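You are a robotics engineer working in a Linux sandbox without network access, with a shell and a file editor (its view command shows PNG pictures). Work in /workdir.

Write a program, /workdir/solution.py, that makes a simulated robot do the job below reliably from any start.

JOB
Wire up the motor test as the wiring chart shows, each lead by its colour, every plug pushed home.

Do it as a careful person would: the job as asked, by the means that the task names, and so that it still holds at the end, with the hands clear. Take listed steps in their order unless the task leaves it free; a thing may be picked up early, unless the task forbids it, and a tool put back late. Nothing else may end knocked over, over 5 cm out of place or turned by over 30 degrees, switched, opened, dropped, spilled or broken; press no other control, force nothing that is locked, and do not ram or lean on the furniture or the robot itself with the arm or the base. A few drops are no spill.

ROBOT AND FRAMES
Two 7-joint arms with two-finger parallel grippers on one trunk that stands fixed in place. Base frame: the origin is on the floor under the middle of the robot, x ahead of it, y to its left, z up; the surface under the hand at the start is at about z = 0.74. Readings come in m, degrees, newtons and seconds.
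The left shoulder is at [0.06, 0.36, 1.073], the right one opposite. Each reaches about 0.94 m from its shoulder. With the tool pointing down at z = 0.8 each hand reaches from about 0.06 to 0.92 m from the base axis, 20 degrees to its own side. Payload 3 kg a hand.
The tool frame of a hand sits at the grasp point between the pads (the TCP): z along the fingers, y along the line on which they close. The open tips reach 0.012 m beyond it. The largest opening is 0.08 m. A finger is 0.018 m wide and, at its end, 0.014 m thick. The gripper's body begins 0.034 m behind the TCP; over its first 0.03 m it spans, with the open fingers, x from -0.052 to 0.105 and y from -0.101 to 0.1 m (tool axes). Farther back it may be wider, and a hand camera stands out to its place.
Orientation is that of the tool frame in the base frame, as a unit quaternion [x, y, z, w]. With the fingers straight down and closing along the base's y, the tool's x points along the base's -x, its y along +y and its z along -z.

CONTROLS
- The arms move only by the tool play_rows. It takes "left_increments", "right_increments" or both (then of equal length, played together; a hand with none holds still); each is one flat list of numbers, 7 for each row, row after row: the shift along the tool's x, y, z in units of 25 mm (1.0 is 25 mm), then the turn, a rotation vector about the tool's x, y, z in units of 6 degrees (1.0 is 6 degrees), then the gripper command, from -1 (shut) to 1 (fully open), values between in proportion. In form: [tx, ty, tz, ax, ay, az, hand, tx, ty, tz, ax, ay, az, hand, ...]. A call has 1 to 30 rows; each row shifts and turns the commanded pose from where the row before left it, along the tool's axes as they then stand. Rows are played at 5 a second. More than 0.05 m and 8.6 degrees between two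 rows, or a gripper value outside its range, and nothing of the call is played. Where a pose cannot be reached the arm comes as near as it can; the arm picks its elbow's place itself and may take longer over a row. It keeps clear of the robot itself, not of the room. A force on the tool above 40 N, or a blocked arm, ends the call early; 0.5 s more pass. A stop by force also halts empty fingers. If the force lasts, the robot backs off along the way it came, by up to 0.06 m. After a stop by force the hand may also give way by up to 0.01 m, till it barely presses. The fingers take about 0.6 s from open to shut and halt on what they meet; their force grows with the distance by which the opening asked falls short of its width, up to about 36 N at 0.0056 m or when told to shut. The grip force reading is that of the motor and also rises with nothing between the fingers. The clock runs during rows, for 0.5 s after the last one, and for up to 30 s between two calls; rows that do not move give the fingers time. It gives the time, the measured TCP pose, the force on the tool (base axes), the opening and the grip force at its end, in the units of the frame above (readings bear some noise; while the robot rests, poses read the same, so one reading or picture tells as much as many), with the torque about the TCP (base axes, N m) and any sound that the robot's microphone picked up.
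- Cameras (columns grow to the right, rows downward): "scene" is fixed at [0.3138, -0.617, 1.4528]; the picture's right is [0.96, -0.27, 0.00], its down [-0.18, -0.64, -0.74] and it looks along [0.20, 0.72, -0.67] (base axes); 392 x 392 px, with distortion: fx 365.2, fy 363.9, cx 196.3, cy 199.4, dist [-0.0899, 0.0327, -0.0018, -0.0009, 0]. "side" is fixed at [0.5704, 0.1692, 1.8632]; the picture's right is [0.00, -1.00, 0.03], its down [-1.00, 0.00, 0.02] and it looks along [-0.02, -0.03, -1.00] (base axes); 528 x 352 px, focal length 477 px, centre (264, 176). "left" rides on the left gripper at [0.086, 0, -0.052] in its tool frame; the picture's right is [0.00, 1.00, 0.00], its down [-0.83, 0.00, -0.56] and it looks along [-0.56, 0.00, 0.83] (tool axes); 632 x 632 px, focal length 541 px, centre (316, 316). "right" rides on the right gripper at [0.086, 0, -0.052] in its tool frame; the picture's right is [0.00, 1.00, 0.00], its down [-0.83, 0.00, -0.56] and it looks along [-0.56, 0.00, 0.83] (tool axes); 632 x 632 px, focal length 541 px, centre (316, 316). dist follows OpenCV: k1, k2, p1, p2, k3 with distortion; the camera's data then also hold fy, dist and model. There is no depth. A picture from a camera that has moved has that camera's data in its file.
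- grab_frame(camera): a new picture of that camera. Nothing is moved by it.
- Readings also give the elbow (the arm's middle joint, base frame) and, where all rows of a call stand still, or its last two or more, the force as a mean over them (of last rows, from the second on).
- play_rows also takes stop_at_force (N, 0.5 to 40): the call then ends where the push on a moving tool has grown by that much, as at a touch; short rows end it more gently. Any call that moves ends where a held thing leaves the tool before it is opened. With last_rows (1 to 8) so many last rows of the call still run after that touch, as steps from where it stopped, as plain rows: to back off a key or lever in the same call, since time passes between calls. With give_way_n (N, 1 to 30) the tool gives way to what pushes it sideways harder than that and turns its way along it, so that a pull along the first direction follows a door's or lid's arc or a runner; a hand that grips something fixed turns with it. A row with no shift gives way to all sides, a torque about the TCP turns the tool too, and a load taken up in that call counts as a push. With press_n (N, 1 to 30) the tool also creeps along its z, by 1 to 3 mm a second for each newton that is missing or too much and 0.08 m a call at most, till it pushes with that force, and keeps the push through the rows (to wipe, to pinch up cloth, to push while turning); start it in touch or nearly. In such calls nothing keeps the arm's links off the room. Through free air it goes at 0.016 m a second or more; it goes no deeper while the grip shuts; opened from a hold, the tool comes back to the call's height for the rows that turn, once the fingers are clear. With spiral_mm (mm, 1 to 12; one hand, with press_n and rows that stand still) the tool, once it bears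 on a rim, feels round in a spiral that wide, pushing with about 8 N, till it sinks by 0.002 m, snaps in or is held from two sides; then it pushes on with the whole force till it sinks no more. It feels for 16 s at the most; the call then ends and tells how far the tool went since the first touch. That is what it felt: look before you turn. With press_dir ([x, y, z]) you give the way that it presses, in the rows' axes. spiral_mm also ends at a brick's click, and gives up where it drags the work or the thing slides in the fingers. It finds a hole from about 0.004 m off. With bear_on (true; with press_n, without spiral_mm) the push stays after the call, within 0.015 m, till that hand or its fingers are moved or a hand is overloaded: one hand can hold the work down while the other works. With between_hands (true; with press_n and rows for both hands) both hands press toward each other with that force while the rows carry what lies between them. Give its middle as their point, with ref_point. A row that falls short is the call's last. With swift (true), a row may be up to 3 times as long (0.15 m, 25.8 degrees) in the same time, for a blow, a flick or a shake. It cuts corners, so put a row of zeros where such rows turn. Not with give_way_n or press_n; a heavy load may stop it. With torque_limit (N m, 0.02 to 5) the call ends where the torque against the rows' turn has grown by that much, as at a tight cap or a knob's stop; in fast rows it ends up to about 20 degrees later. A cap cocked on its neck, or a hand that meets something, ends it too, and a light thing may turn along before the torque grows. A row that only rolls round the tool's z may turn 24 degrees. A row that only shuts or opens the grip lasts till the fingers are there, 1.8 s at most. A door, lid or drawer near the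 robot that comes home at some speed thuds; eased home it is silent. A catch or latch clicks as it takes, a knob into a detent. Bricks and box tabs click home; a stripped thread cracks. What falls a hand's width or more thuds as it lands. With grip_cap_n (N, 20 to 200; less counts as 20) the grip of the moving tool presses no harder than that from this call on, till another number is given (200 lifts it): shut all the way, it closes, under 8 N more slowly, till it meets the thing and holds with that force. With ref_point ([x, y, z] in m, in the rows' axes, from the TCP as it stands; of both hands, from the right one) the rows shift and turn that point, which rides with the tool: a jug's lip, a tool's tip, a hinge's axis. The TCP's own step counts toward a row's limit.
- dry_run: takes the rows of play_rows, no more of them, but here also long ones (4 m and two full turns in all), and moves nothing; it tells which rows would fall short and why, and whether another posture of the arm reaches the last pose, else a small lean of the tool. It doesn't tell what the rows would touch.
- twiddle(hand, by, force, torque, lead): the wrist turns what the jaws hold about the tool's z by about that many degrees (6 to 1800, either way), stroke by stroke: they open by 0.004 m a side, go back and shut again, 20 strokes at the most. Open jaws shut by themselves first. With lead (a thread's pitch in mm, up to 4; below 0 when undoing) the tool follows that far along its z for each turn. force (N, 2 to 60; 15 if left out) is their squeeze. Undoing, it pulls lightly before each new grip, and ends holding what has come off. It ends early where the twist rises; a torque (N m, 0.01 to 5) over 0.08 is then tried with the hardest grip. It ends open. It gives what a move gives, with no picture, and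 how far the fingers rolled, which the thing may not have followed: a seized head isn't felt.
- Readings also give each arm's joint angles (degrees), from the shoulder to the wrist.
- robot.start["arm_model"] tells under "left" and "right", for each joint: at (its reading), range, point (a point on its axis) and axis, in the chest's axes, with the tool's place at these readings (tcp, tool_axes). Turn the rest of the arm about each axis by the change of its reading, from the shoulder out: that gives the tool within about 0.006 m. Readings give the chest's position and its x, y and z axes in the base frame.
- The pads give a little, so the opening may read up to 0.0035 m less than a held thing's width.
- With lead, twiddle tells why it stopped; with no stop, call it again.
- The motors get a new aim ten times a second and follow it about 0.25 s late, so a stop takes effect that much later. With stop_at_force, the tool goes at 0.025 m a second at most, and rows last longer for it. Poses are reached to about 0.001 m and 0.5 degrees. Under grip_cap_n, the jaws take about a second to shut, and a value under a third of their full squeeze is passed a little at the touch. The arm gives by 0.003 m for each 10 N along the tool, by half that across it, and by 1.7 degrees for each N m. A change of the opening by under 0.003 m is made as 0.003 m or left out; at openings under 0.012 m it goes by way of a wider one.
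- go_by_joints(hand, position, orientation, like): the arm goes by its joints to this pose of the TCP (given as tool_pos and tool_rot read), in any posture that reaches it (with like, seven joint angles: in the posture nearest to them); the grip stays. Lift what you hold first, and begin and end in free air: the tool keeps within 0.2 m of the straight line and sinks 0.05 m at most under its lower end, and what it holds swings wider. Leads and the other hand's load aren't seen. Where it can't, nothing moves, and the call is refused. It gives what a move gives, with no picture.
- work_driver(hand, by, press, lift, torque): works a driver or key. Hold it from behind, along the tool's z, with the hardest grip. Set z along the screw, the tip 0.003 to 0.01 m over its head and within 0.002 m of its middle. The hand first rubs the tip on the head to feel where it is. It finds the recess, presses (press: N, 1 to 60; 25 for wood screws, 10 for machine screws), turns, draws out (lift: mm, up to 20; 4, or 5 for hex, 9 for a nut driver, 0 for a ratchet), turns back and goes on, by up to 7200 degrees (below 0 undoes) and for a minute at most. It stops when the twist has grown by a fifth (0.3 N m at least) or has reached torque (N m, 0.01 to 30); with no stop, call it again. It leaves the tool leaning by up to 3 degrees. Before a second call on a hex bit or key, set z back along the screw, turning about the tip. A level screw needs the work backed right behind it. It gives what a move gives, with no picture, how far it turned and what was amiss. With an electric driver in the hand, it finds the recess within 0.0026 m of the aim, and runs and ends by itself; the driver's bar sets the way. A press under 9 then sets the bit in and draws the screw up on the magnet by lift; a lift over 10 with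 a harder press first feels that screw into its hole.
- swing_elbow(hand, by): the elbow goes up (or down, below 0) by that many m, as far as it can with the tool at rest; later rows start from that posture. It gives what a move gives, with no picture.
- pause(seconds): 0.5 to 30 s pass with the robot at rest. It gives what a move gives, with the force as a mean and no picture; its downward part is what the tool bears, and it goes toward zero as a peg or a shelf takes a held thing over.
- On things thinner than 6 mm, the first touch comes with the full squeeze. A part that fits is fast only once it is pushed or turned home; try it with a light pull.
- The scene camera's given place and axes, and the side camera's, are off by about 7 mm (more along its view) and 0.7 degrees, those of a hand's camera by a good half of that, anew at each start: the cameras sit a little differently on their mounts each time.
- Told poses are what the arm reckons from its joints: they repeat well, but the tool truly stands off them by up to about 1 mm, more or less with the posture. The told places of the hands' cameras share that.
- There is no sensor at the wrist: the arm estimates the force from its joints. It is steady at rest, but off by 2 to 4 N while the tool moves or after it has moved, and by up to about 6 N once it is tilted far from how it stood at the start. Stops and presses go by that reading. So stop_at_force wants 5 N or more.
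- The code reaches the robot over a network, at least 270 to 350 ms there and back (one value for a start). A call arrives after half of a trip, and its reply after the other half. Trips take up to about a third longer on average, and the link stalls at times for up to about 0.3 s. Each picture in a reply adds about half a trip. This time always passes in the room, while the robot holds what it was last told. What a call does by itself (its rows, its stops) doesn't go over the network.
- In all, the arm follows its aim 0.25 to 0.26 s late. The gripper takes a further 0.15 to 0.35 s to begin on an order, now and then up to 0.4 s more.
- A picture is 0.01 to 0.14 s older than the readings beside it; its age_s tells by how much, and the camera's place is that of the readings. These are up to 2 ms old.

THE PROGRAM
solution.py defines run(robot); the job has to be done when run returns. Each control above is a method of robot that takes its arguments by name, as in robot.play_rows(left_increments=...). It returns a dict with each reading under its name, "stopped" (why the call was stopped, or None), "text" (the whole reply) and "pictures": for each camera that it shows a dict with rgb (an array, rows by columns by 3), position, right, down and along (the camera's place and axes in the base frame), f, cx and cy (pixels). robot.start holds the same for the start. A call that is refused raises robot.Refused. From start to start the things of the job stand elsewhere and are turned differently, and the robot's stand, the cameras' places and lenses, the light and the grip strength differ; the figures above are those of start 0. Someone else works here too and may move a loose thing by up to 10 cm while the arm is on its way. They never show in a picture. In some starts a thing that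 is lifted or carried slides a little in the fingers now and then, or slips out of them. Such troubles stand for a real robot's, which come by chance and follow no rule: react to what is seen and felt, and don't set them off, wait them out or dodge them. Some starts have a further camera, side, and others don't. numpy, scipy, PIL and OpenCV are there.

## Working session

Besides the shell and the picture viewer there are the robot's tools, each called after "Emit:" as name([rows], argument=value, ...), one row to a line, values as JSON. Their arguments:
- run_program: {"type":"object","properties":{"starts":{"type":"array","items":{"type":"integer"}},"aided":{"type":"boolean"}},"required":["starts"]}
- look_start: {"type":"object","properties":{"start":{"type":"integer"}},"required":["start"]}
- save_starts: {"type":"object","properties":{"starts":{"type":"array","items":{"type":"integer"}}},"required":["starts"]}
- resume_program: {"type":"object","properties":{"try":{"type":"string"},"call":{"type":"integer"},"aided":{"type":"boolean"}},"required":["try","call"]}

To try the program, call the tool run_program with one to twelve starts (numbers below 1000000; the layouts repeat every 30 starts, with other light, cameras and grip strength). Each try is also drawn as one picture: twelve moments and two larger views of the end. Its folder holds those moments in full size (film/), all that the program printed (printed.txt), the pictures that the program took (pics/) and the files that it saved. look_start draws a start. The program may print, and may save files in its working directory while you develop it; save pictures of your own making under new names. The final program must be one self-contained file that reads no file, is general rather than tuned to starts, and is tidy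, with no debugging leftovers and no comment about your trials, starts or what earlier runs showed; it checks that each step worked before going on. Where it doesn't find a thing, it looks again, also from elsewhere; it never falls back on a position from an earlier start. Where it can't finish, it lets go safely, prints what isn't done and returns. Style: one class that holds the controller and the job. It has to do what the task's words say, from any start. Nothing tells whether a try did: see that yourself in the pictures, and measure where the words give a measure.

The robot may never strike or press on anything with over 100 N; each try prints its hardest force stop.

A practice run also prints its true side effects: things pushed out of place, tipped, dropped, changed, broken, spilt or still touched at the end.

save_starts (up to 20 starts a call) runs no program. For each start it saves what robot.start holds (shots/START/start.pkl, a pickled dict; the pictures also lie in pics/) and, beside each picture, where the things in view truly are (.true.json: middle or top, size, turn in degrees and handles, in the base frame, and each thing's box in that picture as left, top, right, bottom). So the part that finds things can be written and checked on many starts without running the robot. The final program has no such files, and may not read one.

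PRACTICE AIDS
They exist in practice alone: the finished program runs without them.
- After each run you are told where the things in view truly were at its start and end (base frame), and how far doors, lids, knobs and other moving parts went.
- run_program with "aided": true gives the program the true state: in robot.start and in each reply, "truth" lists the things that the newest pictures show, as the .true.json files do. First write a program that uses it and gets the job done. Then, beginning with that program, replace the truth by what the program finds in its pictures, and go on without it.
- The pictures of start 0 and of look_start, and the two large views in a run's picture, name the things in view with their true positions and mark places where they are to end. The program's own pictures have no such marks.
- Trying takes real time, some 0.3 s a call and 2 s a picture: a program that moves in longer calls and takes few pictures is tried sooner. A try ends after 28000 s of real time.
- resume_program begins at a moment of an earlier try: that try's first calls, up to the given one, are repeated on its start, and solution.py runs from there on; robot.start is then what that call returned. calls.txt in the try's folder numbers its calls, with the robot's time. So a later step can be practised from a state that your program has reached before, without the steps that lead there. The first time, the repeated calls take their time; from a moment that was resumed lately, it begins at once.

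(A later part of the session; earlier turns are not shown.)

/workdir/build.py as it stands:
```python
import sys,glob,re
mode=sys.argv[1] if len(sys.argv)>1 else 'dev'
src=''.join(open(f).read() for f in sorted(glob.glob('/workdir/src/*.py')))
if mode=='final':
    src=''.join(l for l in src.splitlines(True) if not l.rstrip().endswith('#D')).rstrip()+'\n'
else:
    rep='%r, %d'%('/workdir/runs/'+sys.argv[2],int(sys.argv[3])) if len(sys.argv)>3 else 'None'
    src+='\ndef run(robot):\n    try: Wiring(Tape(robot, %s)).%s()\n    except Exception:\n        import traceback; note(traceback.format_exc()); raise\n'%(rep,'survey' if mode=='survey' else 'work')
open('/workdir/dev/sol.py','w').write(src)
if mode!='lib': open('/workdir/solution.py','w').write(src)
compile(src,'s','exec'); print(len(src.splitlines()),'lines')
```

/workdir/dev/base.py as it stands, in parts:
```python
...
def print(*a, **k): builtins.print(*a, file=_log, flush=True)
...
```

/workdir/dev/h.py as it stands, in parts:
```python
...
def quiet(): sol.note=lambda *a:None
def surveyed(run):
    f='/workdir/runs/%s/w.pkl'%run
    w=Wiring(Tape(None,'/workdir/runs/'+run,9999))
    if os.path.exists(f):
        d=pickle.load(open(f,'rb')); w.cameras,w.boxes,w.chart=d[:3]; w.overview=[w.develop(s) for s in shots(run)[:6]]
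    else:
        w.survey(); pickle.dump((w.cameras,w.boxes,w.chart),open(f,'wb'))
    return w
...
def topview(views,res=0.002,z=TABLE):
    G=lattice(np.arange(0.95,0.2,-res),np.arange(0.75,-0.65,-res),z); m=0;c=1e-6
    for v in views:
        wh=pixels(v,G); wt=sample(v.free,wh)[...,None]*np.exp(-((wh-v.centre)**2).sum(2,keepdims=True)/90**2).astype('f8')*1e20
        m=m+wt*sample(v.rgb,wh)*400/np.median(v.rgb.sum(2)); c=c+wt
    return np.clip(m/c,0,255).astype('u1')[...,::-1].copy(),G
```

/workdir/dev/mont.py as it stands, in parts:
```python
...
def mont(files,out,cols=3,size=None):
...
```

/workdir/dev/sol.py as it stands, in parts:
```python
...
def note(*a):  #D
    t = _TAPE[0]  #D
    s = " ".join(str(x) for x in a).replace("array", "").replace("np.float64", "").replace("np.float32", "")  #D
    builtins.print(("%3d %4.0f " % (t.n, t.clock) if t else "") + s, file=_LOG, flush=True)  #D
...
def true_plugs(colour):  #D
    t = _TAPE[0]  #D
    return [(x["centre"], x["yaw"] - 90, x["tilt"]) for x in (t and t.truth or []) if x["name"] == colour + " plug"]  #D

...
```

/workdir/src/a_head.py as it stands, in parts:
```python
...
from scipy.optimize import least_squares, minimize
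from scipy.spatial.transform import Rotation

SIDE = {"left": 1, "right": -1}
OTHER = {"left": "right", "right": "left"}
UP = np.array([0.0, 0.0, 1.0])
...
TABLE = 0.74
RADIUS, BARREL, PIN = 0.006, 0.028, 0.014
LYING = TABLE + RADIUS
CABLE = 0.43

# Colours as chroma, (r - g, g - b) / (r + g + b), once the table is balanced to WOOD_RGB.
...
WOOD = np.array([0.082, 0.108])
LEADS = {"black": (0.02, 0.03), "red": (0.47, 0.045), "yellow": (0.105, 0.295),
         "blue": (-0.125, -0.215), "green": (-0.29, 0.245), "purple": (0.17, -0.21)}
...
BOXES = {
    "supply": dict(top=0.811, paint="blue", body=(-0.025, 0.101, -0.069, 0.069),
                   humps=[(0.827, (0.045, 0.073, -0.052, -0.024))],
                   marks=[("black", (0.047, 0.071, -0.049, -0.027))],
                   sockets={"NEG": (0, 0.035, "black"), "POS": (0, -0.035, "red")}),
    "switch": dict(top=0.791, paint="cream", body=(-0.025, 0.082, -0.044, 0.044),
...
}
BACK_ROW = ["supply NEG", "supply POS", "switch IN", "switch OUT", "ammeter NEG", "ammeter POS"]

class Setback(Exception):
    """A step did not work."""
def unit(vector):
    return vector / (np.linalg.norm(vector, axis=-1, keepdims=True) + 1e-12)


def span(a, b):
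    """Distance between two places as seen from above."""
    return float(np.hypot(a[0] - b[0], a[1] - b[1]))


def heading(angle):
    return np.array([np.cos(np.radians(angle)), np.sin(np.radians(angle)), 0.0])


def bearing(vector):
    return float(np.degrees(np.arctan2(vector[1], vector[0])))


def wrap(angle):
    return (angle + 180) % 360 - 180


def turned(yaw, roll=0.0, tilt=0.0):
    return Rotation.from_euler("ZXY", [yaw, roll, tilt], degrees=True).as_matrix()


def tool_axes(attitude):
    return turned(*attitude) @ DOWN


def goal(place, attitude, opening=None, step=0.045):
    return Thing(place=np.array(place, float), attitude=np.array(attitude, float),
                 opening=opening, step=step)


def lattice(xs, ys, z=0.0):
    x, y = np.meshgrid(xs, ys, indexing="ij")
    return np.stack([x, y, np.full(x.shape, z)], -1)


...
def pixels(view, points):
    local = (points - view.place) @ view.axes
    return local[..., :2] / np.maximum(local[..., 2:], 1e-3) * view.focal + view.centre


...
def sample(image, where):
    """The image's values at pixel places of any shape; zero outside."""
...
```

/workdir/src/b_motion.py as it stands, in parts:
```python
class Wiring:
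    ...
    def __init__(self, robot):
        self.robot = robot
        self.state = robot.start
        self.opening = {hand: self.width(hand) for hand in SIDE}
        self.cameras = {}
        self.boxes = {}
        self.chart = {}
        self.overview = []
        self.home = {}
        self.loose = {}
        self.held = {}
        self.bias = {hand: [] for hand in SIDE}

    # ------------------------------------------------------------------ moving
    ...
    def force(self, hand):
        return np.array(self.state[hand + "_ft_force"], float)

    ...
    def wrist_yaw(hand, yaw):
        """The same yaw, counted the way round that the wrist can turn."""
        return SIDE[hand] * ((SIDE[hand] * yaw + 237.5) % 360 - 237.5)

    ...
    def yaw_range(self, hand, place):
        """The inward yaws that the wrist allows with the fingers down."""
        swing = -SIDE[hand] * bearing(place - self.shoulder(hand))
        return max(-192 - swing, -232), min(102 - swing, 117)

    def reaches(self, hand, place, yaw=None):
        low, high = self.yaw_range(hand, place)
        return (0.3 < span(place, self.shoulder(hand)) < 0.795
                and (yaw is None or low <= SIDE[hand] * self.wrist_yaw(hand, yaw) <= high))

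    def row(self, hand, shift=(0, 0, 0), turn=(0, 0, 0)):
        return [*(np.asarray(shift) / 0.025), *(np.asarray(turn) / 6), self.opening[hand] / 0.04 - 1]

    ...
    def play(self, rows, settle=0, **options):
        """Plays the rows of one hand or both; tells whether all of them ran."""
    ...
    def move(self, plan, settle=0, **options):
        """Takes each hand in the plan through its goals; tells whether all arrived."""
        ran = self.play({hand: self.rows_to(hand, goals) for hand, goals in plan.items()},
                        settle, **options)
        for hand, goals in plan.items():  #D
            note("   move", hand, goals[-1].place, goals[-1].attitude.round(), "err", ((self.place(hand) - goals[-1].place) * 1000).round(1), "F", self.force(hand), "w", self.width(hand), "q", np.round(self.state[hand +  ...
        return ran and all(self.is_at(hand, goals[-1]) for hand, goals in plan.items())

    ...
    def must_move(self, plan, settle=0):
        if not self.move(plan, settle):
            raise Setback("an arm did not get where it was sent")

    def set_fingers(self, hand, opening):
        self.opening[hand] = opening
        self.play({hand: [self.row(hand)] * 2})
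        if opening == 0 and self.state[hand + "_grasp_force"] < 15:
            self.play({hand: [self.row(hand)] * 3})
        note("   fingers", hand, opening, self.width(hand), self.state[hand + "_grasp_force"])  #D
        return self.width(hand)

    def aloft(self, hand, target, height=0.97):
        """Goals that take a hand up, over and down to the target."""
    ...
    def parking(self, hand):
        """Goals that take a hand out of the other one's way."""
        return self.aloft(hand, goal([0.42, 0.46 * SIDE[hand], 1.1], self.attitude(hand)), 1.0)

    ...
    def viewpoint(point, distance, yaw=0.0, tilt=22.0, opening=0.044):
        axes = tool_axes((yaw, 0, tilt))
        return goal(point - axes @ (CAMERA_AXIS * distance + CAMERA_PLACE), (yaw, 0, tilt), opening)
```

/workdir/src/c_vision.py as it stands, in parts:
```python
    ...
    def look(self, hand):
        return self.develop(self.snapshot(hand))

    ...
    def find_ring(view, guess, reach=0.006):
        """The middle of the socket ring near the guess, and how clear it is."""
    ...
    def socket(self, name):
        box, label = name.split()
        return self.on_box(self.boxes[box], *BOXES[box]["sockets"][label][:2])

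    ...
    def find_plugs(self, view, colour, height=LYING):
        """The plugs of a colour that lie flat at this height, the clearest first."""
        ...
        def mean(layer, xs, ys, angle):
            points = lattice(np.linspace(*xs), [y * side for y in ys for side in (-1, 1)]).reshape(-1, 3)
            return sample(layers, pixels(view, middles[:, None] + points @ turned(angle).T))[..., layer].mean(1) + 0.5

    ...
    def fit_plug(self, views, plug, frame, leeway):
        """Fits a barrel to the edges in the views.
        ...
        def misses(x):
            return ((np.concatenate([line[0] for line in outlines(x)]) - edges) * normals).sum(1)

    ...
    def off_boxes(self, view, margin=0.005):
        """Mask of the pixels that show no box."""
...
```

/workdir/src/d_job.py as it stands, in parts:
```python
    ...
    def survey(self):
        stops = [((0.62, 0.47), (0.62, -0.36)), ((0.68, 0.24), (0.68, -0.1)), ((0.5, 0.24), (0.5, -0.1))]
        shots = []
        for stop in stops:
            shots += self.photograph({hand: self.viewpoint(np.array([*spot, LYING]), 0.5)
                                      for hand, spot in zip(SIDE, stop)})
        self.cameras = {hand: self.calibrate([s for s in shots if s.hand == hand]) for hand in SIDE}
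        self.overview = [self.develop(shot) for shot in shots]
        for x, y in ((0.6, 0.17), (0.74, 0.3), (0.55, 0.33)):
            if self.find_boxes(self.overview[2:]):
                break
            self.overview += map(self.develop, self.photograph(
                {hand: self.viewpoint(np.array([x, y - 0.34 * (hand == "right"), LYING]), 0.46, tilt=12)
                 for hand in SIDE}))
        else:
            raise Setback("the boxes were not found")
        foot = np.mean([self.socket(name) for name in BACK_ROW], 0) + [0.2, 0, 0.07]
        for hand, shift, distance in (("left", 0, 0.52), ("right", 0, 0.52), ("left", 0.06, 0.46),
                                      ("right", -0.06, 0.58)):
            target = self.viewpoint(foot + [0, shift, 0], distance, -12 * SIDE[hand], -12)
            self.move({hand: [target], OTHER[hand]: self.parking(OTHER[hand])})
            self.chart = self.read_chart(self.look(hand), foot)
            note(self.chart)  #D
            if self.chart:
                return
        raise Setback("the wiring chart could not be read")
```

View /workdir/v/a.png

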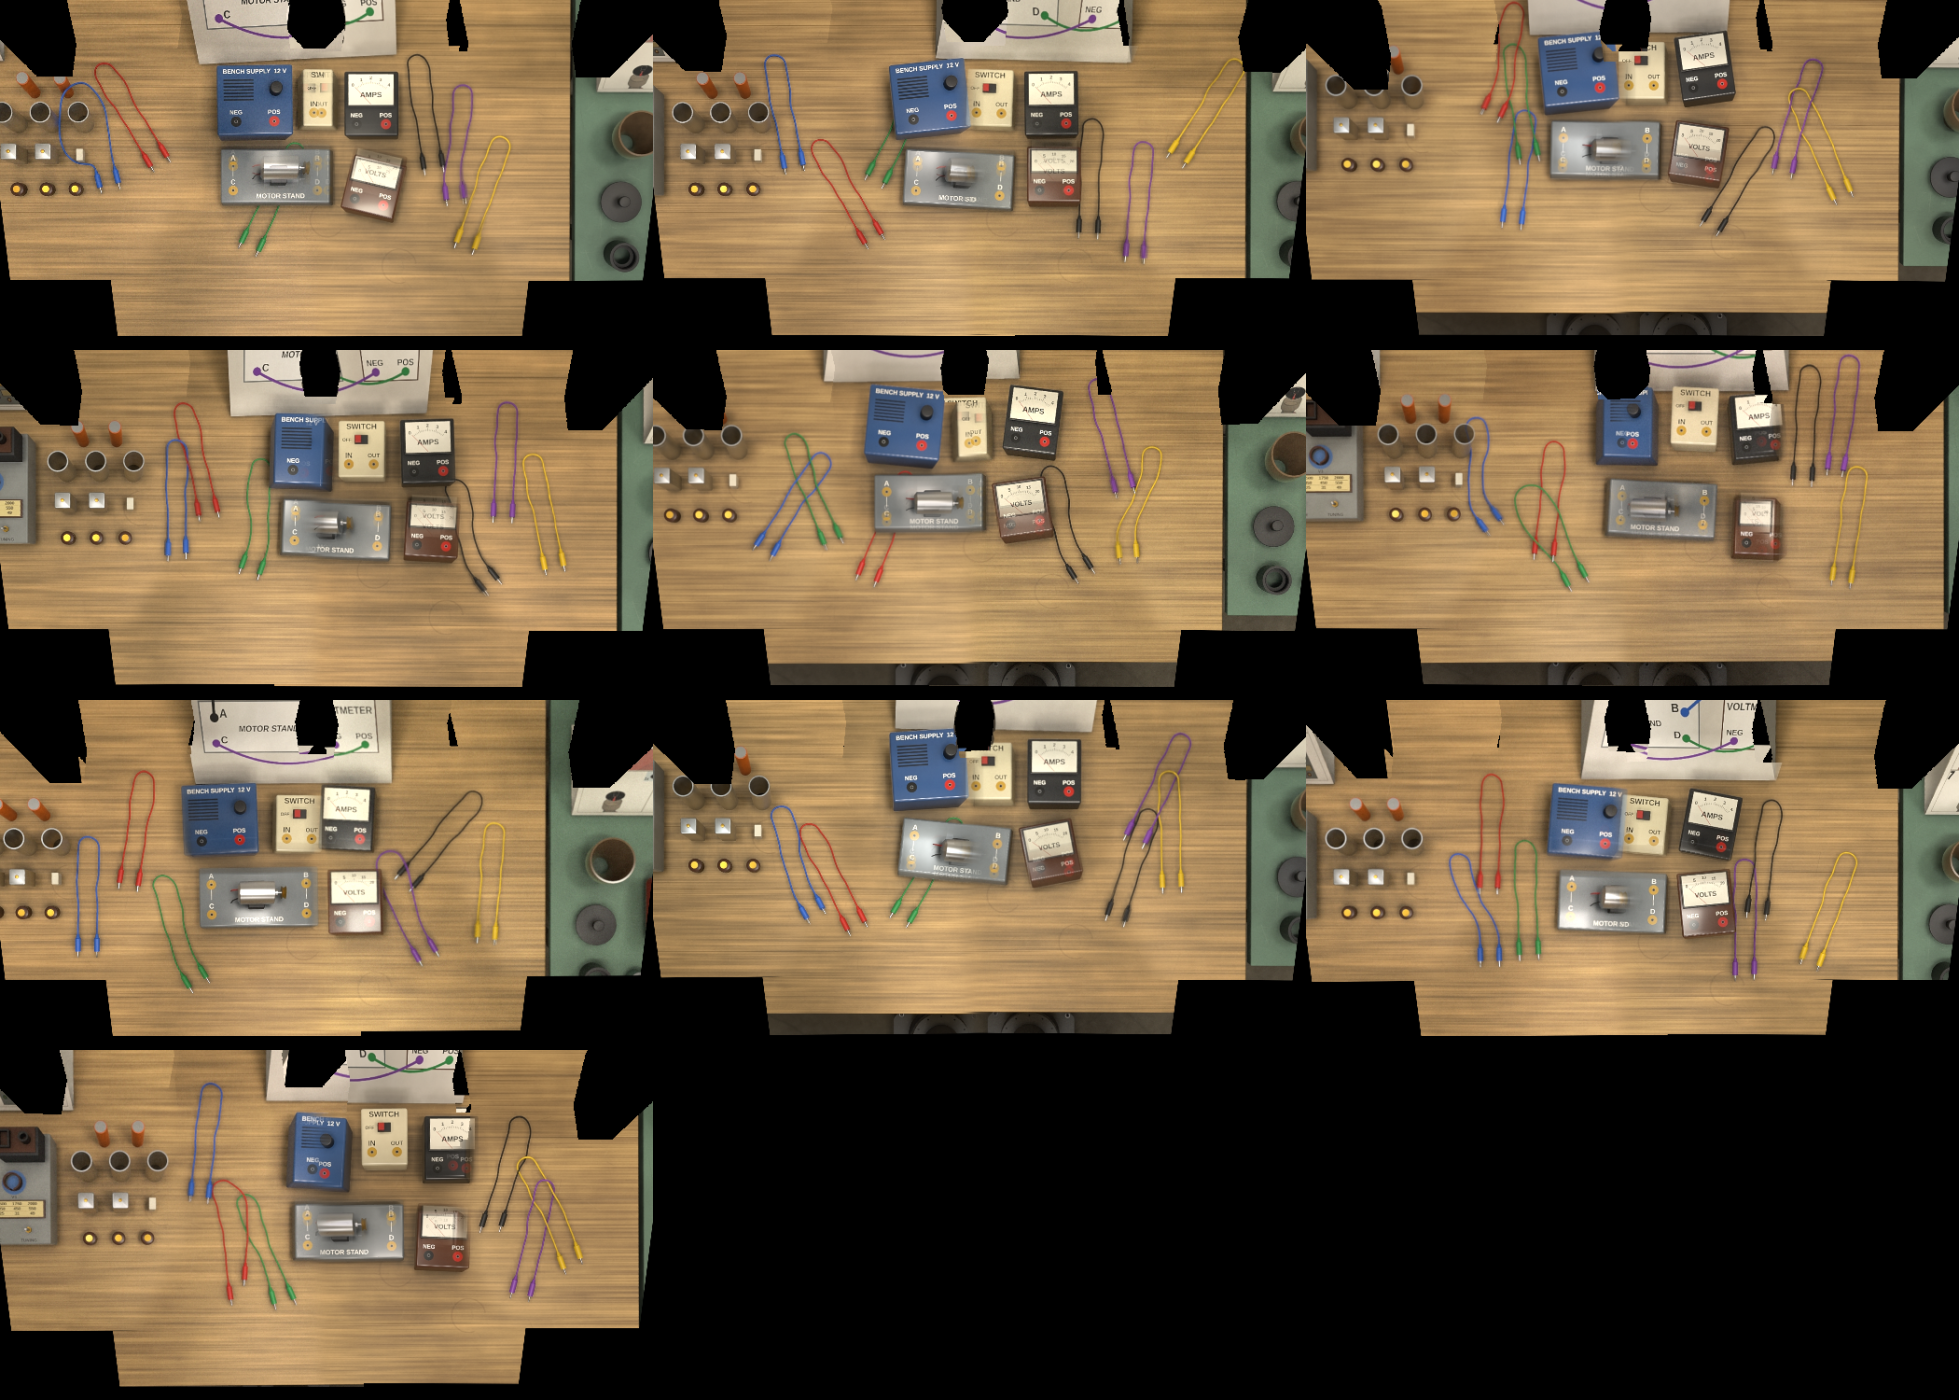

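```bash
cd /workdir; python3 - <<'E'
f='src/a_head.py'; s=open(f).read()
s=s.replace('''CABLE = 0.43
''','''BITE = 0.0092           # how far beyond the TCP a barrel is taken from the table
PROUD = 0.021           # how far beyond the TCP a barrel's face stands for plugging
HANG = 0.47             # from the TCP down to the tip of a lead's other plug
TURNING_HEIGHT = 1.02
''')
s=s.replace('''BACK_ROW =''','''FLOOR = lattice(np.arange(0.2, 0.9, 0.004), np.arange(-0.6, 0.7, 0.004), TABLE)
BACK_ROW =''') if 0 else s
open(f,'w').write(s)
f='src/d_job.py'; s=open(f).read()
s=s.replace('''        foot = np.mean(''','''        self.map_table()
        foot = np.mean(''')
s+='''    def map_table(self):
        """Notes where the overview shows clutter or no table, and where each lead lies."""
        floor = lattice(np.arange(0.16, 0.92, 0.002), np.arange(-0.62, 0.72, 0.002), TABLE)
        bare, seen = np.zeros(floor.shape[:2], bool), np.zeros(floor.shape[:2], bool)
        cables = {colour: np.zeros(floor.shape[:2], bool) for colour in LEADS}
        for view in self.overview:
            where = pixels(view, floor)
            shown = sample(view.free * self.off_boxes(view), where) > 0.99
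            tones = sample(view.tones, where)
            shares = {colour: sample(self.share(view, colour), where) > 0.3 for colour in LEADS}
            wooden = (np.linalg.norm(tones[..., :2] - WOOD, axis=2) < 0.045) & (tones[..., 2] > -0.5)
            odd = cv2.morphologyEx((shown & ~wooden).astype("u1"), cv2.MORPH_OPEN, np.ones((9, 9))) > 0
            bare |= shown & ~odd
            seen |= shown
            for colour, share in shares.items():
                cables[colour] |= shown & share & ~odd
        self.clutter = floor[::3, ::3][(seen & ~bare)[::3, ::3]]
        self.cables = {colour: floor[lies & bare] for colour, lies in cables.items()}

    # ------------------------------------------------------------------ room for the hands

    def solids(self):
        """The boxes and the seated plugs as (origin, yaw, area, top)."""
        for name, box in self.boxes.items():
            for top, area in [(BOXES[name]["top"], BOXES[name]["body"])] + BOXES[name]["humps"]:
                yield box.place, box.yaw, area, top
        for name in self.home:
            place = self.socket(name)
            yield place, 0, (-0.007, 0.007, -0.007, 0.007), place[2] + 0.042

    def gap(self, points):
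        """Distance from each point to the nearest solid, sideways or down."""
        least = np.full(points.shape[:-1], 1.0)
        for origin, yaw, (x0, x1, y0, y1), top in self.solids():
            x, y, _ = np.moveaxis((points - origin) @ turned(yaw), -1, 0)
            beside = np.hypot(np.maximum(np.maximum(x0 - x, x - x1), 0), np.maximum(np.maximum(y0 - y, y - y1), 0))
            least = np.minimum(least, np.where(beside > 0, np.maximum(beside, points[..., 2] - top),
                                               points[..., 2] - top))
        return least

    @staticmethod
    def hand_points(place, attitude, opening):
        """Points on the underside of a hand: fingers first, then palm, bracket and camera."""
        fingers = [(x, side * (opening / 2 + y), z) for x in (-0.009, 0.009) for side in (-1, 1)
                   for y, z in ((0, 0.012), (0.013, 0.011), (0.018, -0.008), (0.026, -0.025))]
        palm = [(x, y, z) for y in np.linspace(-0.1, 0.1, 21)
                for x, z in ((-0.012, -0.034), (0.012, -0.034), (-0.024, -0.05), (0.024, -0.05))]
        rest = [(x, y, z) for y in (-0.016, 0, 0.016) for x, z in (
            (-0.052, -0.046), (-0.03, -0.046), (0.09, -0.048), (0.072, -0.06), (0.106, -0.072))]
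        return place + np.array(fingers + palm + rest) @ tool_axes(attitude).T

    @staticmethod
    def nearest(points, others):
        """Distance from each point to the nearest of the others, as seen from above."""
        return cKDTree(others[:, :2]).query(points[..., :2])[0] if len(others) else np.ones(points.shape[:-1])

    def plugging_yaw(self, hand, name, anchor):
        """The yaw in which a hand has most room at a socket, with its back to the cable's other end."""
        place = self.socket(name) + UP * PROUD
        low, high = self.yaw_range(hand, place)

        def cost(yaw):
            room = self.gap(self.hand_points(place, (yaw, 0, 0), 0.024)[16:]).min()
            return (40 * max(0.008 - room, 0) / 0.004 + 0.3 * abs(SIDE[hand] * yaw - 45)
                    + 0.2 * abs(wrap(yaw - bearing(anchor - place))))

        return min(SIDE[hand] * np.arange(max(low, -110), high, 5), key=cost)

    def turning_place(self, hand, wish):
        return np.array([np.clip(wish[0], 0.44, 0.55), SIDE[hand] * np.clip(SIDE[hand] * wish[1], -0.15, 0.3),
                         TURNING_HEIGHT])

    def free_spot(self, hand, colour, anchor, sockets, radius=0.32):
        """Open table within the cable's reach of the anchor, from where a hand can serve a socket."""
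        spots = lattice(np.arange(0.28, 0.76, 0.02), np.arange(-0.42, 0.48, 0.02), LYING).reshape(-1, 3)
        lying = [points for other, points in self.cables.items() if other != colour]
        room = np.minimum(self.gap(spots * [1, 1, 0]), self.nearest(spots, self.clutter) + 0.04)
        apart = self.nearest(spots, np.concatenate(lying + [np.zeros((0, 3))]))
        takers = [h for h in SIDE if any(self.reaches(h, self.socket(name)) for name in sockets)]

        def cost(k):
            spot = spots[k]
            served = any(self.reaches(h, spot + [dx, 0, 0], bearing(anchor - spot) + dyaw) for h in takers
                         for dx, dyaw in [(-0.03, 0)])
            turning = self.turning_place(hand, spot + 0.17 * heading(bearing(anchor - spot)))
            return (100 * max(0.12 - room[k], 0) + 200 * max(0.07 - room[k], 0) + 60 * max(0.06 - apart[k], 0)
                    + 200 * max(span(spot, anchor) - radius, 0) + 5 * abs(span(spot, anchor) - 0.24)
                    + 200 * max(span(spot, turning) - 0.23, 0) + 20 * (not served)
                    + 200 * max(abs(span(spot, self.shoulder(hand)) - 0.49) - 0.15, 0))

        best = min(range(len(spots)), key=cost)
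        note("spot", spots[best], "cost %.1f room %.3f apart %.3f anchor %.3f" % (cost(best), room[best], apart[best], span(spots[best], anchor)))  #D
        return spots[best]

    # ------------------------------------------------------------------ picking up

    def open_sockets(self, colour):
        return [name for name in self.chart[colour] if name not in self.home]

    def anchor(self, colour):
        """Where the other end of a lead is: in its socket, or where it was laid."""
        seated = [name for name in self.chart[colour] if name in self.home]
        return self.socket(seated[0]) if seated else self.laid.get(colour)

    def sight_plugs(self, views, colour):
        """The loose plugs of a colour that the views show, each once."""
        plugs = []
        for view in views:
            for plug in self.find_plugs(view, colour):
                plug.view = view
                plugs.append(plug)
        kept = []
        for plug in sorted(plugs, key=lambda p: -p.score):
            if (plug.score > 0.4 and any(self.reaches(hand, plug.front) for hand in SIDE)
                    and all(span(self.middle(plug), self.middle(other)) > 0.02 for other in kept)):
                kept.append(plug)
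        return kept[:len(self.open_sockets(colour))]

    @staticmethod
    def middle(plug):
        return plug.front - plug.axis * BARREL / 2

    def hindrance(self, plug, slide):
        """How much of other leads lies on a plug, or bulks beside it, where the pads would take it."""
        view, frame = plug.view, turned(bearing(plug.axis))
        xs = np.linspace(-0.01, 0.01, 15) + slide
        others = np.max([self.share(view, colour) for colour in LEADS if colour != plug.colour], 0)

        def seen(image, ys, lift):
            return sample(image, pixels(view, self.middle(plug) + lattice(xs, ys, lift) @ frame.T))

        across = seen(others, np.linspace(-0.004, 0.004, 7), 0.004).mean()
        anything = np.maximum(others, self.share(view, plug.colour))
        beside = max(seen(anything, side * np.linspace(0.009, 0.024, 11), 0).mean() for side in (-1, 1))
        return 60 * max(across - 0.02, 0) + 3 * beside + 30 * max(beside - 0.3, 0)

    def grasps(self, plug, hands=SIDE):
        """Ways to take a plug, each with a cost; a flipped grasp only serves to lay it elsewhere."""
        sockets, ways = self.open_sockets(plug.colour), []
        for slide in (0, -0.004):
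            hindrance = self.hindrance(plug, slide) - 200 * slide
            for hand, flip, skew, roll in product(hands, (0, 180), (0, -12, 12, -24, 24), (0, -3, 3, -6, 6)):
                attitude = np.array([self.wrist_yaw(hand, bearing(-plug.axis) + flip + skew), roll, 0])
                place = self.middle(plug) + plug.axis * slide - tool_axes(attitude)[:, 2] * BITE
                if not self.reaches(hand, place, attitude[0]):
                    continue
                opening = 0.02 + 0.0004 * abs(skew)
                points = self.hand_points(place, attitude, opening)
                gaps = self.gap(points)
                room = min(gaps[:16].min() - 0.001, gaps[16:].min())
                if room < -0.001:
                    continue
                direct = not flip and any(self.reaches(hand, self.socket(name)) for name in sockets)
                cost = (hindrance + abs(skew) / 12 + abs(roll) / 4 + 1500 * max(0.004 - room, 0) + 8 * (not direct)
                        + 5 * (1 - plug.score) + 2 * span(place, self.shoulder(hand))
                        + min(0.3 * (self.nearest(points, self.clutter) < 0.008).sum(), 5)
                        + sum(6 for miss in self.misses if span(miss.place, place) < 0.012)
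                        + sum(6 for miss in self.misses if span(miss.place, place) < 0.012
                              and np.abs(miss.attitude - attitude).max() < 10))
                ways.append(Thing(hand=hand, plug=plug, place=place, attitude=attitude, opening=opening,
                                  direct=direct, cost=cost))
        return ways

    def best_grasp(self, plugs, hands=SIDE):
        return min((way for plug in plugs for way in self.grasps(plug, hands)), key=lambda way: way.cost, default=None)

    def search(self, colour):
        """Looks over the table, first where the lead is expected, till a plug can be taken."""
        expected = self.laid.get(colour)
        spots = [(0.45, 0.22), (0.45, -0.12), (0.66, 0.42), (0.66, -0.32), (0.7, 0.05), (0.4, 0.5), (0.4, -0.4)]
        if expected is not None:
            spots = [expected[:2] + [0.04, 0]] + sorted(spots, key=lambda spot: span(spot, expected))
        for spot in spots:
            hand = "left" if spot[1] > 0.04 else "right"
            self.move({hand: self.aloft(hand, self.viewpoint(np.array([*spot, LYING]), 0.42, tilt=15)),
                       OTHER[hand]: self.parking(OTHER[hand])})
            grasp = self.best_grasp(self.sight_plugs([self.look(hand)], colour))
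            if grasp:
                return grasp
        raise Setback(f"no {colour} plug could be found and taken")

    def pick(self, colour):
        """Takes a loose plug of this colour and gives the grasp."""
        grasp = self.best_grasp(self.loose.pop(colour, [])) or self.search(colour)
        for _ in range(5):
            hand = grasp.hand
            hover = goal(grasp.place + UP * 0.1, (grasp.attitude[0], 0, 0), grasp.opening)
            self.must_move({hand: self.aloft(hand, hover), OTHER[hand]: self.parking(OTHER[hand])})
            grasp = self.best_grasp(self.sight_plugs([self.look(hand)], colour))
            if grasp is None:
                grasp = self.search(colour)
            elif (grasp.hand == hand and span(grasp.place, hover.place) < 0.05
                  and abs(grasp.attitude[0] - hover.attitude[0]) < 50):
                break
        else:
            raise Setback(f"the {colour} plug did not stay in sight")
        note("grasp", colour, hand, grasp.place, grasp.attitude.round(), "cost %.1f score %.2f" % (grasp.cost, grasp.plug.score), self.middle(grasp.plug), round(bearing(grasp.plug.axis)), "TRUE", true_plugs(colour))  #D
        crowded = self.nearest(grasp.place, self.clutter) < 0.13
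        self.must_move({hand: [goal(grasp.place + UP * (0.07 if crowded else 0.016), grasp.attitude, grasp.opening)]})
        down = self.move({hand: [goal(grasp.place, grasp.attitude, step=0.005)]}, stop_at_force=9)
        if not down or self.place(hand)[2] > grasp.place[2] + 0.002:
            self.misses.append(grasp)
            raise Setback(f"the hand met something on its way to the {colour} plug")
        width = self.set_fingers(hand, 0)
        if not 0.008 < width < 0.0128:
            self.misses.append(grasp)
            self.set_fingers(hand, grasp.opening)
            raise Setback(f"the fingers did not close on the {colour} plug alone")
        axes, way = self.axes(hand), np.sign(grasp.plug.axis @ self.axes(hand)[:, 0])
        middle = (self.middle(grasp.plug) - self.place(hand)) @ axes * [1, 0, 1]
        self.held[hand] = Thing(colour=colour, axis=np.array([way, 0, 0]), front=middle + [way * BARREL / 2, 0, 0])
        return grasp

    def carry(self, hand, goals, others=None):
        """Moves a held plug and makes sure that it came along."""
        arrived = self.move({hand: goals, **(others or {})})
        if self.width(hand) < 0.007:
            raise Setback(f"the {self.held.pop(hand).colour} plug slipped out of the fingers")
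        if not arrived:
            raise Setback("an arm did not get where it was sent")

    def lay_out(self, grasp, socket, later):
        """Peels a lead off the table and lands its free plug on open table near the first socket."""
        hand, colour, start = grasp.hand, grasp.plug.colour, grasp.place
        spot = self.free_spot(hand, colour, socket, later)
        shoulder = self.shoulder(hand)

        def above(point, height):
            yaw = bearing(point - shoulder)
            reach = np.clip(span(point, shoulder) - 0.05, 0.28, 0.66 - 0.9 * max(height - 1.24, 0))
            return goal([*(shoulder + heading(yaw) * reach)[:2], height], (yaw, 0, 0), step=0.035)

        self.carry(hand, [goal(start + UP * 0.03, grasp.attitude, step=0.015),
                          goal(start + UP * 0.22 - grasp.plug.axis * 0.04, (grasp.attitude[0], 0, 0), step=0.03),
                          above(start, TABLE + HANG + 0.11), above(spot, TABLE + HANG + 0.11),
                          above(spot, TABLE + HANG + 0.01)])
        self.cables.pop(colour, None)
        self.laid[colour] = spot
        self.loose[colour] = []
        self.robot.grab_frame(camera="scene"); note("hang", self.place(hand), "TRUE", true_plugs(colour))  #D
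        return self.turning_place(hand, spot + 0.17 * heading(bearing(socket - spot)))

    def put_down(self, hand):
        """Lays the held plug on open table and lets it go."""
        held = self.held[hand]
        anchor = self.anchor(held.colour)
        anchor = self.place(hand) if anchor is None else anchor
        spot = self.free_spot(hand, held.colour, anchor, self.open_sockets(held.colour))
        low, high = self.yaw_range(hand, spot)
        yaw = self.wrist_yaw(hand, bearing(anchor - spot) + 180 * (held.axis[0] < -0.5))
        attitude = (SIDE[hand] * np.clip(SIDE[hand] * yaw, low, high), 0, 0)
        depth = max(0.012, (held.front + held.axis * PIN)[2], held.front[2] + RADIUS)
        self.move({hand: self.aloft(hand, goal([*spot[:2], TABLE + depth + 0.03], attitude), 0.92),
                   OTHER[hand]: self.parking(OTHER[hand])})
        self.move({hand: [goal([*spot[:2], TABLE + depth + 0.002], attitude, step=0.005)]}, stop_at_force=9)
        self.set_fingers(hand, 0.03)
        del self.held[hand]
        self.laid[held.colour] = spot

    # ------------------------------------------------------------------ turning a plug in the hand

    def held_plug(self, hand):
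        held, axes = self.held[hand], self.axes(hand)
        return Thing(colour=held.colour, front=self.place(hand) + axes @ held.front, axis=axes @ held.axis)

    def sight_held(self, view, plug, leeway):
        """Fits a plug that lies between a hand's fingers; tries other slants where it has slid."""
        side = view.tool_axes[:, 1]
        frame = np.column_stack([plug.axis, side, np.cross(plug.axis, side)])
        fits = []
        for slant, slide in product((0, -14, 14, -28, 28), (0, -0.006, 0.006)):
            axis = Rotation.from_rotvec(side * slant, degrees=True).apply(plug.axis)
            guess = Thing(colour=plug.colour, axis=axis, front=self.middle(plug) + axis * (BARREL / 2 + slide))
            fit = self.fit_plug([view], guess, frame, leeway)
            fit.score = 0.4 * fit.sides + 0.6 * fit.face - 0.004 * abs(slant) - 12 * abs(slide)
            fits.append(fit)
            if fit.score > 0.75:
                break
        best = max(fits, key=lambda fit: fit.score)
        note("held", len(fits), "score %.2f sides %.2f face %.2f" % (best.score, best.sides, best.face), "front", ((best.front - view.tool) @ view.tool_axes * 1000).round(1), "slant %.1f" % np.degrees(np.arctan2(*(best.axis @ view.tool_axes)[::2])), "TRUE", [((np.array(c) - view.tool) @ view.tool_axes * 1000).round(1).tolist() + [y, t] for c, y, t in true_plugs(plug.colour) if span(c, view.tool) < 0.05 and abs(c[2] - view.tool[2]) < 0.04])  #D
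        return best if best.score > 0.35 else plug

    def note_held(self, hand, plug):
        axes = self.axes(hand)
        self.held[hand] = Thing(colour=plug.colour, front=(plug.front - self.place(hand)) @ axes,
                                axis=unit(plug.axis @ axes * [1, 0, 1]))

    def turn_plug(self, hand, where):
        """Has the other hand hold the pin while this one takes the barrel from behind."""
        helper, yaw, held = OTHER[hand], 90 * SIDE[hand], self.held[hand]
        attitude = (yaw, 0, 125 - np.degrees(np.arctan2(held.axis[0], held.axis[2])))

        def at_pin(plug, back):
            tilt = bearing([-plug.axis[2], plug.axis[1] * -SIDE[hand]]) % 360 - 200
            axes = tool_axes((yaw, 0, tilt))
            return goal(plug.front + plug.axis * 0.004 - axes[:, 2] * (0.012 + back), (yaw, 0, tilt), 0.026,
                        0.045 if back else 0.02)

        wanted = Thing(front=where, axis=tool_axes((yaw, 0, 125))[:, 2])
        rise = [goal([*self.place(hand)[:2], 0.9], self.attitude(hand), step=0.03)] * int(self.place(hand)[2] < 0.88)
        self.carry(hand, rise + [goal(where - tool_axes(attitude) @ held.front, attitude, step=0.03)],
                   {helper: self.aloft(helper, at_pin(wanted, 0.2), 1.0)})
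        plug = self.sight_held(self.look(hand), self.held_plug(hand), (3, 1, 1.5, 4, 1))
        self.note_held(hand, plug)
        self.must_move({helper: [at_pin(plug, 0.03), at_pin(plug, 0)]})
        if not 0.0012 < self.set_fingers(helper, 0) < 0.0045:
            self.set_fingers(helper, 0.026)
            self.move({helper: [at_pin(plug, 0.08)]})
            raise Setback(f"the pin of the {plug.colour} plug was missed")
        try:
            self.set_fingers(hand, 0.03)
            for again in (True, True, False):
                tilt = bearing([-plug.axis[2], plug.axis[1] * -SIDE[hand]]) % 360
                self.must_move({hand: [goal(plug.front - plug.axis * PROUD, (yaw, 0, tilt))]})
                if not again:
                    break
                plug = self.sight_held(self.look(hand), plug, (2, 1.5, 1.5, 4, 2))
                self.note_held(hand, plug)
                held = self.held[hand]
                if np.abs(held.front - [0, 0, PROUD]).max() < 0.002 and abs(held.axis[0]) < 0.04:
                    break
            self.note_held(hand, plug)
        finally:
            width = self.set_fingers(hand, 0)
            self.set_fingers(helper, 0.026)
            self.move({helper: [at_pin(plug, 0.06)]})
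        if not 0.009 < width < 0.0128:
            raise Setback(f"the {plug.colour} plug was not taken over")

    # ------------------------------------------------------------------ plugging in

    def over(self, hand, hole, height, yaw, step=0.045):
        """The goal in which the held plug stands upright with its tip this high over the hole."""
        held = self.held[hand]
        attitude = (yaw, 0, -np.degrees(np.arctan2(held.axis[0], held.axis[2])))
        return goal(hole + UP * height - tool_axes(attitude) @ (held.front + held.axis * PIN), attitude, step=step)

    def aim(self, hand, name, hole, reach):
        """Sights the held plug and the socket in one picture; gives the hole and the view."""
        view = self.look(hand)
        self.note_held(hand, self.sight_held(view, self.held_plug(hand), (1.2, 1, 1, 2, 1)))
        found, clearness = self.find_ring(view, hole, reach)
        note("ring", name, ((found - hole) * 1000).round(1), "%.2f" % clearness)  #D
        return (found if clearness > 0.05 else None), view

    def insert(self, hand, name):
        colour, helper = self.held[hand].colour, OTHER[hand]
        anchor = self.anchor(colour)
        yaw, hole = self.plugging_yaw(hand, name, anchor), self.socket(name)
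        near = self.over(hand, hole, 0.06, yaw, 0.03)
        front = goal(near.place + [-0.03, 0, 0.04 + max(0.8 - hole[2], 0)], near.attitude)
        self.carry(hand, [front, near], {helper: self.parking(helper)})
        hole, view = self.aim(hand, name, hole, 0.012)
        if hole is None:
            self.lost_box = True
            raise Setback(f"the socket {name} was not where it had been")
        self.carry(hand, [self.over(hand, hole, 0.012, yaw, 0.02)])
        closer, view = self.aim(hand, name, hole, 0.004)
        hole = hole if closer is None else closer
        self.boxes[name.split()[0]].place += hole - self.socket(name)
        surface = self.enter(hand, hole, yaw, view)
        if surface is None:
            raise Setback(f"the {colour} plug did not find the socket {name}")
        self.press(hand, surface)
        self.home[name] = colour
        del self.held[hand]
        self.set_fingers(hand, 0.024)
        self.move({hand: [goal(self.place(hand) + UP * 0.03, self.attitude(hand), step=0.015),
                          goal([*self.place(hand)[:2], 0.97], self.attitude(hand))]})

    def tip(self, hand):
        plug = self.held_plug(hand)
        return plug.front + plug.axis * PIN

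    def enter(self, hand, hole, yaw, view):
        """Feels the pin into the hole with light pecks; gives the height at which it meets the box.

        The picture tells the tip's place only along a slanting line of sight, so the height of a
        touch beside the hole also tells how far beside it was.
        """
        sight = self.tip(hand) - view.place
        slant = sight * [1, 1, 0] / -sight[2]
        ahead = unit(slant)
        aside = np.cross(UP, ahead)
        touch = None
        for forth, side in ((0, 0), (0, 0), (1.3, 0), (-1.3, 0), (0, 1.4), (0, -1.4), (2.6, 0), (-2.6, 0),
                            (1.3, 1.4), (-1.3, -1.4), (1.3, -1.4), (-1.3, 1.4)):
            early = 0 if touch is None else touch
            aim = hole + (forth * ahead + side * aside) / 1000 - slant * early + UP * early
            self.carry(hand, [self.over(hand, aim, 0.003, yaw, 0.005)])
            if span(self.tip(hand), aim) > 0.0005:
                self.carry(hand, [self.over(hand, aim, 0.003, yaw, 0.005)])
            start = self.tip(hand)
            down = (aim - UP * 0.0055 - start) @ self.axes(hand)
            ran = self.play({hand: [self.row(hand, down / 3)] * 3}, 1)
            depth = hole[2] - self.tip(hand)[2]
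            note("peck", (forth, side), "start", ((start - aim) * 1000).round(1), "end", ((self.tip(hand) - aim) * 1000).round(1), "depth %.1f" % (depth * 1000), "F", self.force(hand))  #D
            if ran and depth + early > 0.0023:
                return hole[2] + early
            touch = -depth if touch is None else max(touch, -depth)
            if ran:
                self.play({hand: [self.row(hand, -down)]})
            if touch > 0.005:
                break
        return None

    def press(self, hand, surface):
        """Pushes the entered plug home, then takes the load off."""
        way = [float(v) for v in -UP @ self.axes(hand)]
        snapped = False
        for push in (26, 30, 30):
            self.play({hand: [self.row(hand)] * 8}, press_n=push, press_dir=way)
            snapped = "snap" in str(self.state.get("heard"))
            note("press", push, snapped, "depth %.1f" % ((surface - self.tip(hand)[2]) * 1000), self.tip(hand), "F", self.force(hand), "w", self.width(hand))  #D
            if snapped:
                break
        self.play({hand: [self.row(hand)] * 4}, press_n=5, press_dir=way)
        note("relax", "depth %.1f" % ((surface - self.tip(hand)[2]) * 1000), "F", self.force(hand))  #D
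        if not snapped:
            raise Setback("a plug did not snap home")

    # ------------------------------------------------------------------ the job

    def wire(self, colour):
        """Brings one loose plug of this colour into a socket, or to where the other hand can."""
        sockets = self.open_sockets(colour)
        grasp = self.pick(colour)
        hand = grasp.hand
        name = min(sockets, key=lambda n: (not self.reaches(hand, self.socket(n)),
                                           n in BACK_ROW, span(self.socket(n), self.shoulder(hand))))
        if len(sockets) == 2:
            where = self.lay_out(grasp, self.socket(name), [n for n in sockets if n != name or not grasp.direct])
        else:
            where = self.turning_place(hand, self.anchor(colour) + [-0.15, -0.04 * SIDE[hand], 0])
        if grasp.direct:
            self.turn_plug(hand, where)
            self.insert(hand, name)
        else:
            self.put_down(hand)

    def recover(self):
        """Lays down what is held and lifts the hands."""
        for hand in SIDE:
            if hand in self.held and self.width(hand) < 0.007:
                del self.held[hand]
            if self.place(hand)[2] < 0.9:
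                self.move({hand: [goal([*self.place(hand)[:2], 0.92], self.attitude(hand), step=0.02)]})
        for hand in list(self.held):
            self.put_down(hand)

    def work(self):
        self.survey()
        self.loose = {colour: self.sight_plugs(self.overview, colour) for colour in LEADS}
        order = sorted(LEADS, key=lambda colour: (sum(name in BACK_ROW for name in self.chart[colour]),
                                                  span(*map(self.socket, self.chart[colour]))))
        for colour in order:
            for _ in range(5):
                if not self.open_sockets(colour):
                    break
                try:
                    note("=====", colour, self.open_sockets(colour))  #D
                    self.wire(colour)
                except Setback as setback:
                    note("SETBACK", setback)  #D
                    self.recover()
        self.move({hand: self.parking(hand) for hand in SIDE})
        print("not plugged:", [name for colour in LEADS for name in self.open_sockets(colour)])


'''
open(f,'w').write(s)
f='src/a_head.py'; s=open(f).read()
s=s.replace("from scipy.spatial.transform","from scipy.spatial import cKDTree\nfrom scipy.spatial.transform")
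open(f,'w').write(s)
f='src/b_motion.py'; s=open(f).read()
s=s.replace("        self.bias = {hand: [] for hand in SIDE}\n","        self.laid = {}\n        self.cables = {}\n        self.clutter = np.zeros((0, 3))\n        self.misses = []\n")
open(f,'w').write(s)
E
python3 build.py lib; cat > dev/t3.py <<'E'
from h import *
ims=[]
for s in range(10):
    n=sol.note; quiet(); w=surveyed('013_start%d'%s); w.map_table(); t=time.time()
    im,G=topview(w.overview)
    px=lambda P:(int((0.75-P[1])/0.002),int((0.95-P[0])/0.002))
    for P in w.clutter: im[px(P)[1]-1:px(P)[1],px(P)[0]-1:px(P)[0]]=(255,0,255)
    o='%d '%s
    for c in LEADS:
        P=w.sight_plugs(w.overview,c); g=w.best_grasp(P)
        o+='| %s%d '%(c[:3],len(P))
        if g is None: continue
        o+='%s %.1f%s '%(g.hand[0],g.cost,'' if g.direct else ' RELAY')
        a=tool_axes(g.attitude); cv2.line(im,px(g.place-a[:,1]*0.1),px(g.place+a[:,1]*0.1),(255,255,255),1)
        so=w.chart[c]; name=min(so,key=lambda n:(not w.reaches(g.hand,w.socket(n)),n in BACK_ROW,span(w.socket(n),w.shoulder(g.hand))))
        L=w.free_spot(g.hand,c,w.socket(name),[n for n in so if n!=name])
        col=dict(black=(0,0,0),red=(0,0,255),yellow=(0,255,255),blue=(255,0,0),green=(0,200,0),purple=(200,0,150))[c]
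        cv2.circle(im,px(L),5,col,-1); cv2.line(im,px(L),px(w.socket(name)),col,1)
    print(o,'%.1f'%(time.time()-t)); ims.append(im)
mont(ims[:9],'/workdir/v/a.png',3,350)
E
cd dev; python3 t3.py
```

```text
1210 lines
0 | bla2 l 3.9 | red2 l 1.4 | yel2 r 0.9 | blu2 l 1.6 | gre2 l 1.8 | pur2 r 2.0  8.5
1 | bla2 r 1.8 | red2 l 1.2 | yel2 r 1.2 | blu2 l 1.5 | gre2 l 2.0 | pur2 r 1.5  8.0
2 | bla2 l 1.8 | red2 l 2.5 | yel2 r 1.2 | blu2 l 1.8 | gre2 l 3.8 | pur2 r 1.3  8.9
3 | bla2 r 1.1 | red2 l 1.5 | yel2 r 1.0 | blu2 l 1.4 | gre2 l 1.5 | pur2 r 1.2  8.0
4 | bla2 l 1.7 | red2 l 1.5 | yel2 r 1.4 | blu2 l 1.5 | gre2 l 1.6 | pur2 r 1.8  10.0
5 | bla2 r 2.4 | red2 l 2.2 | yel2 r 1.1 | blu2 l 1.8 | gre2 l 1.6 | pur2 r 1.8  9.9
6 | bla2 l 3.7 | red2 l 1.4 | yel2 r 1.2 | blu2 l 1.4 | gre2 l 1.3 | pur2 r 1.3  9.7
7 | bla2 l 2.0 | red2 l 1.6 | yel2 r 1.2 | blu2 l 1.2 | gre2 l 1.4 | pur2 r 2.2  8.0
8 | bla2 r 4.0 | red2 l 2.8 | yel2 r 0.8 | blu2 l 1.5 | gre2 l 1.6 | pur2 r 1.0  8.7
9 | bla2 r 2.4 | red2 l 1.6 | yel2 r 1.1 | blu2 l 2.0 | gre2 l 1.3 | pur2 r 1.2  7.5
```

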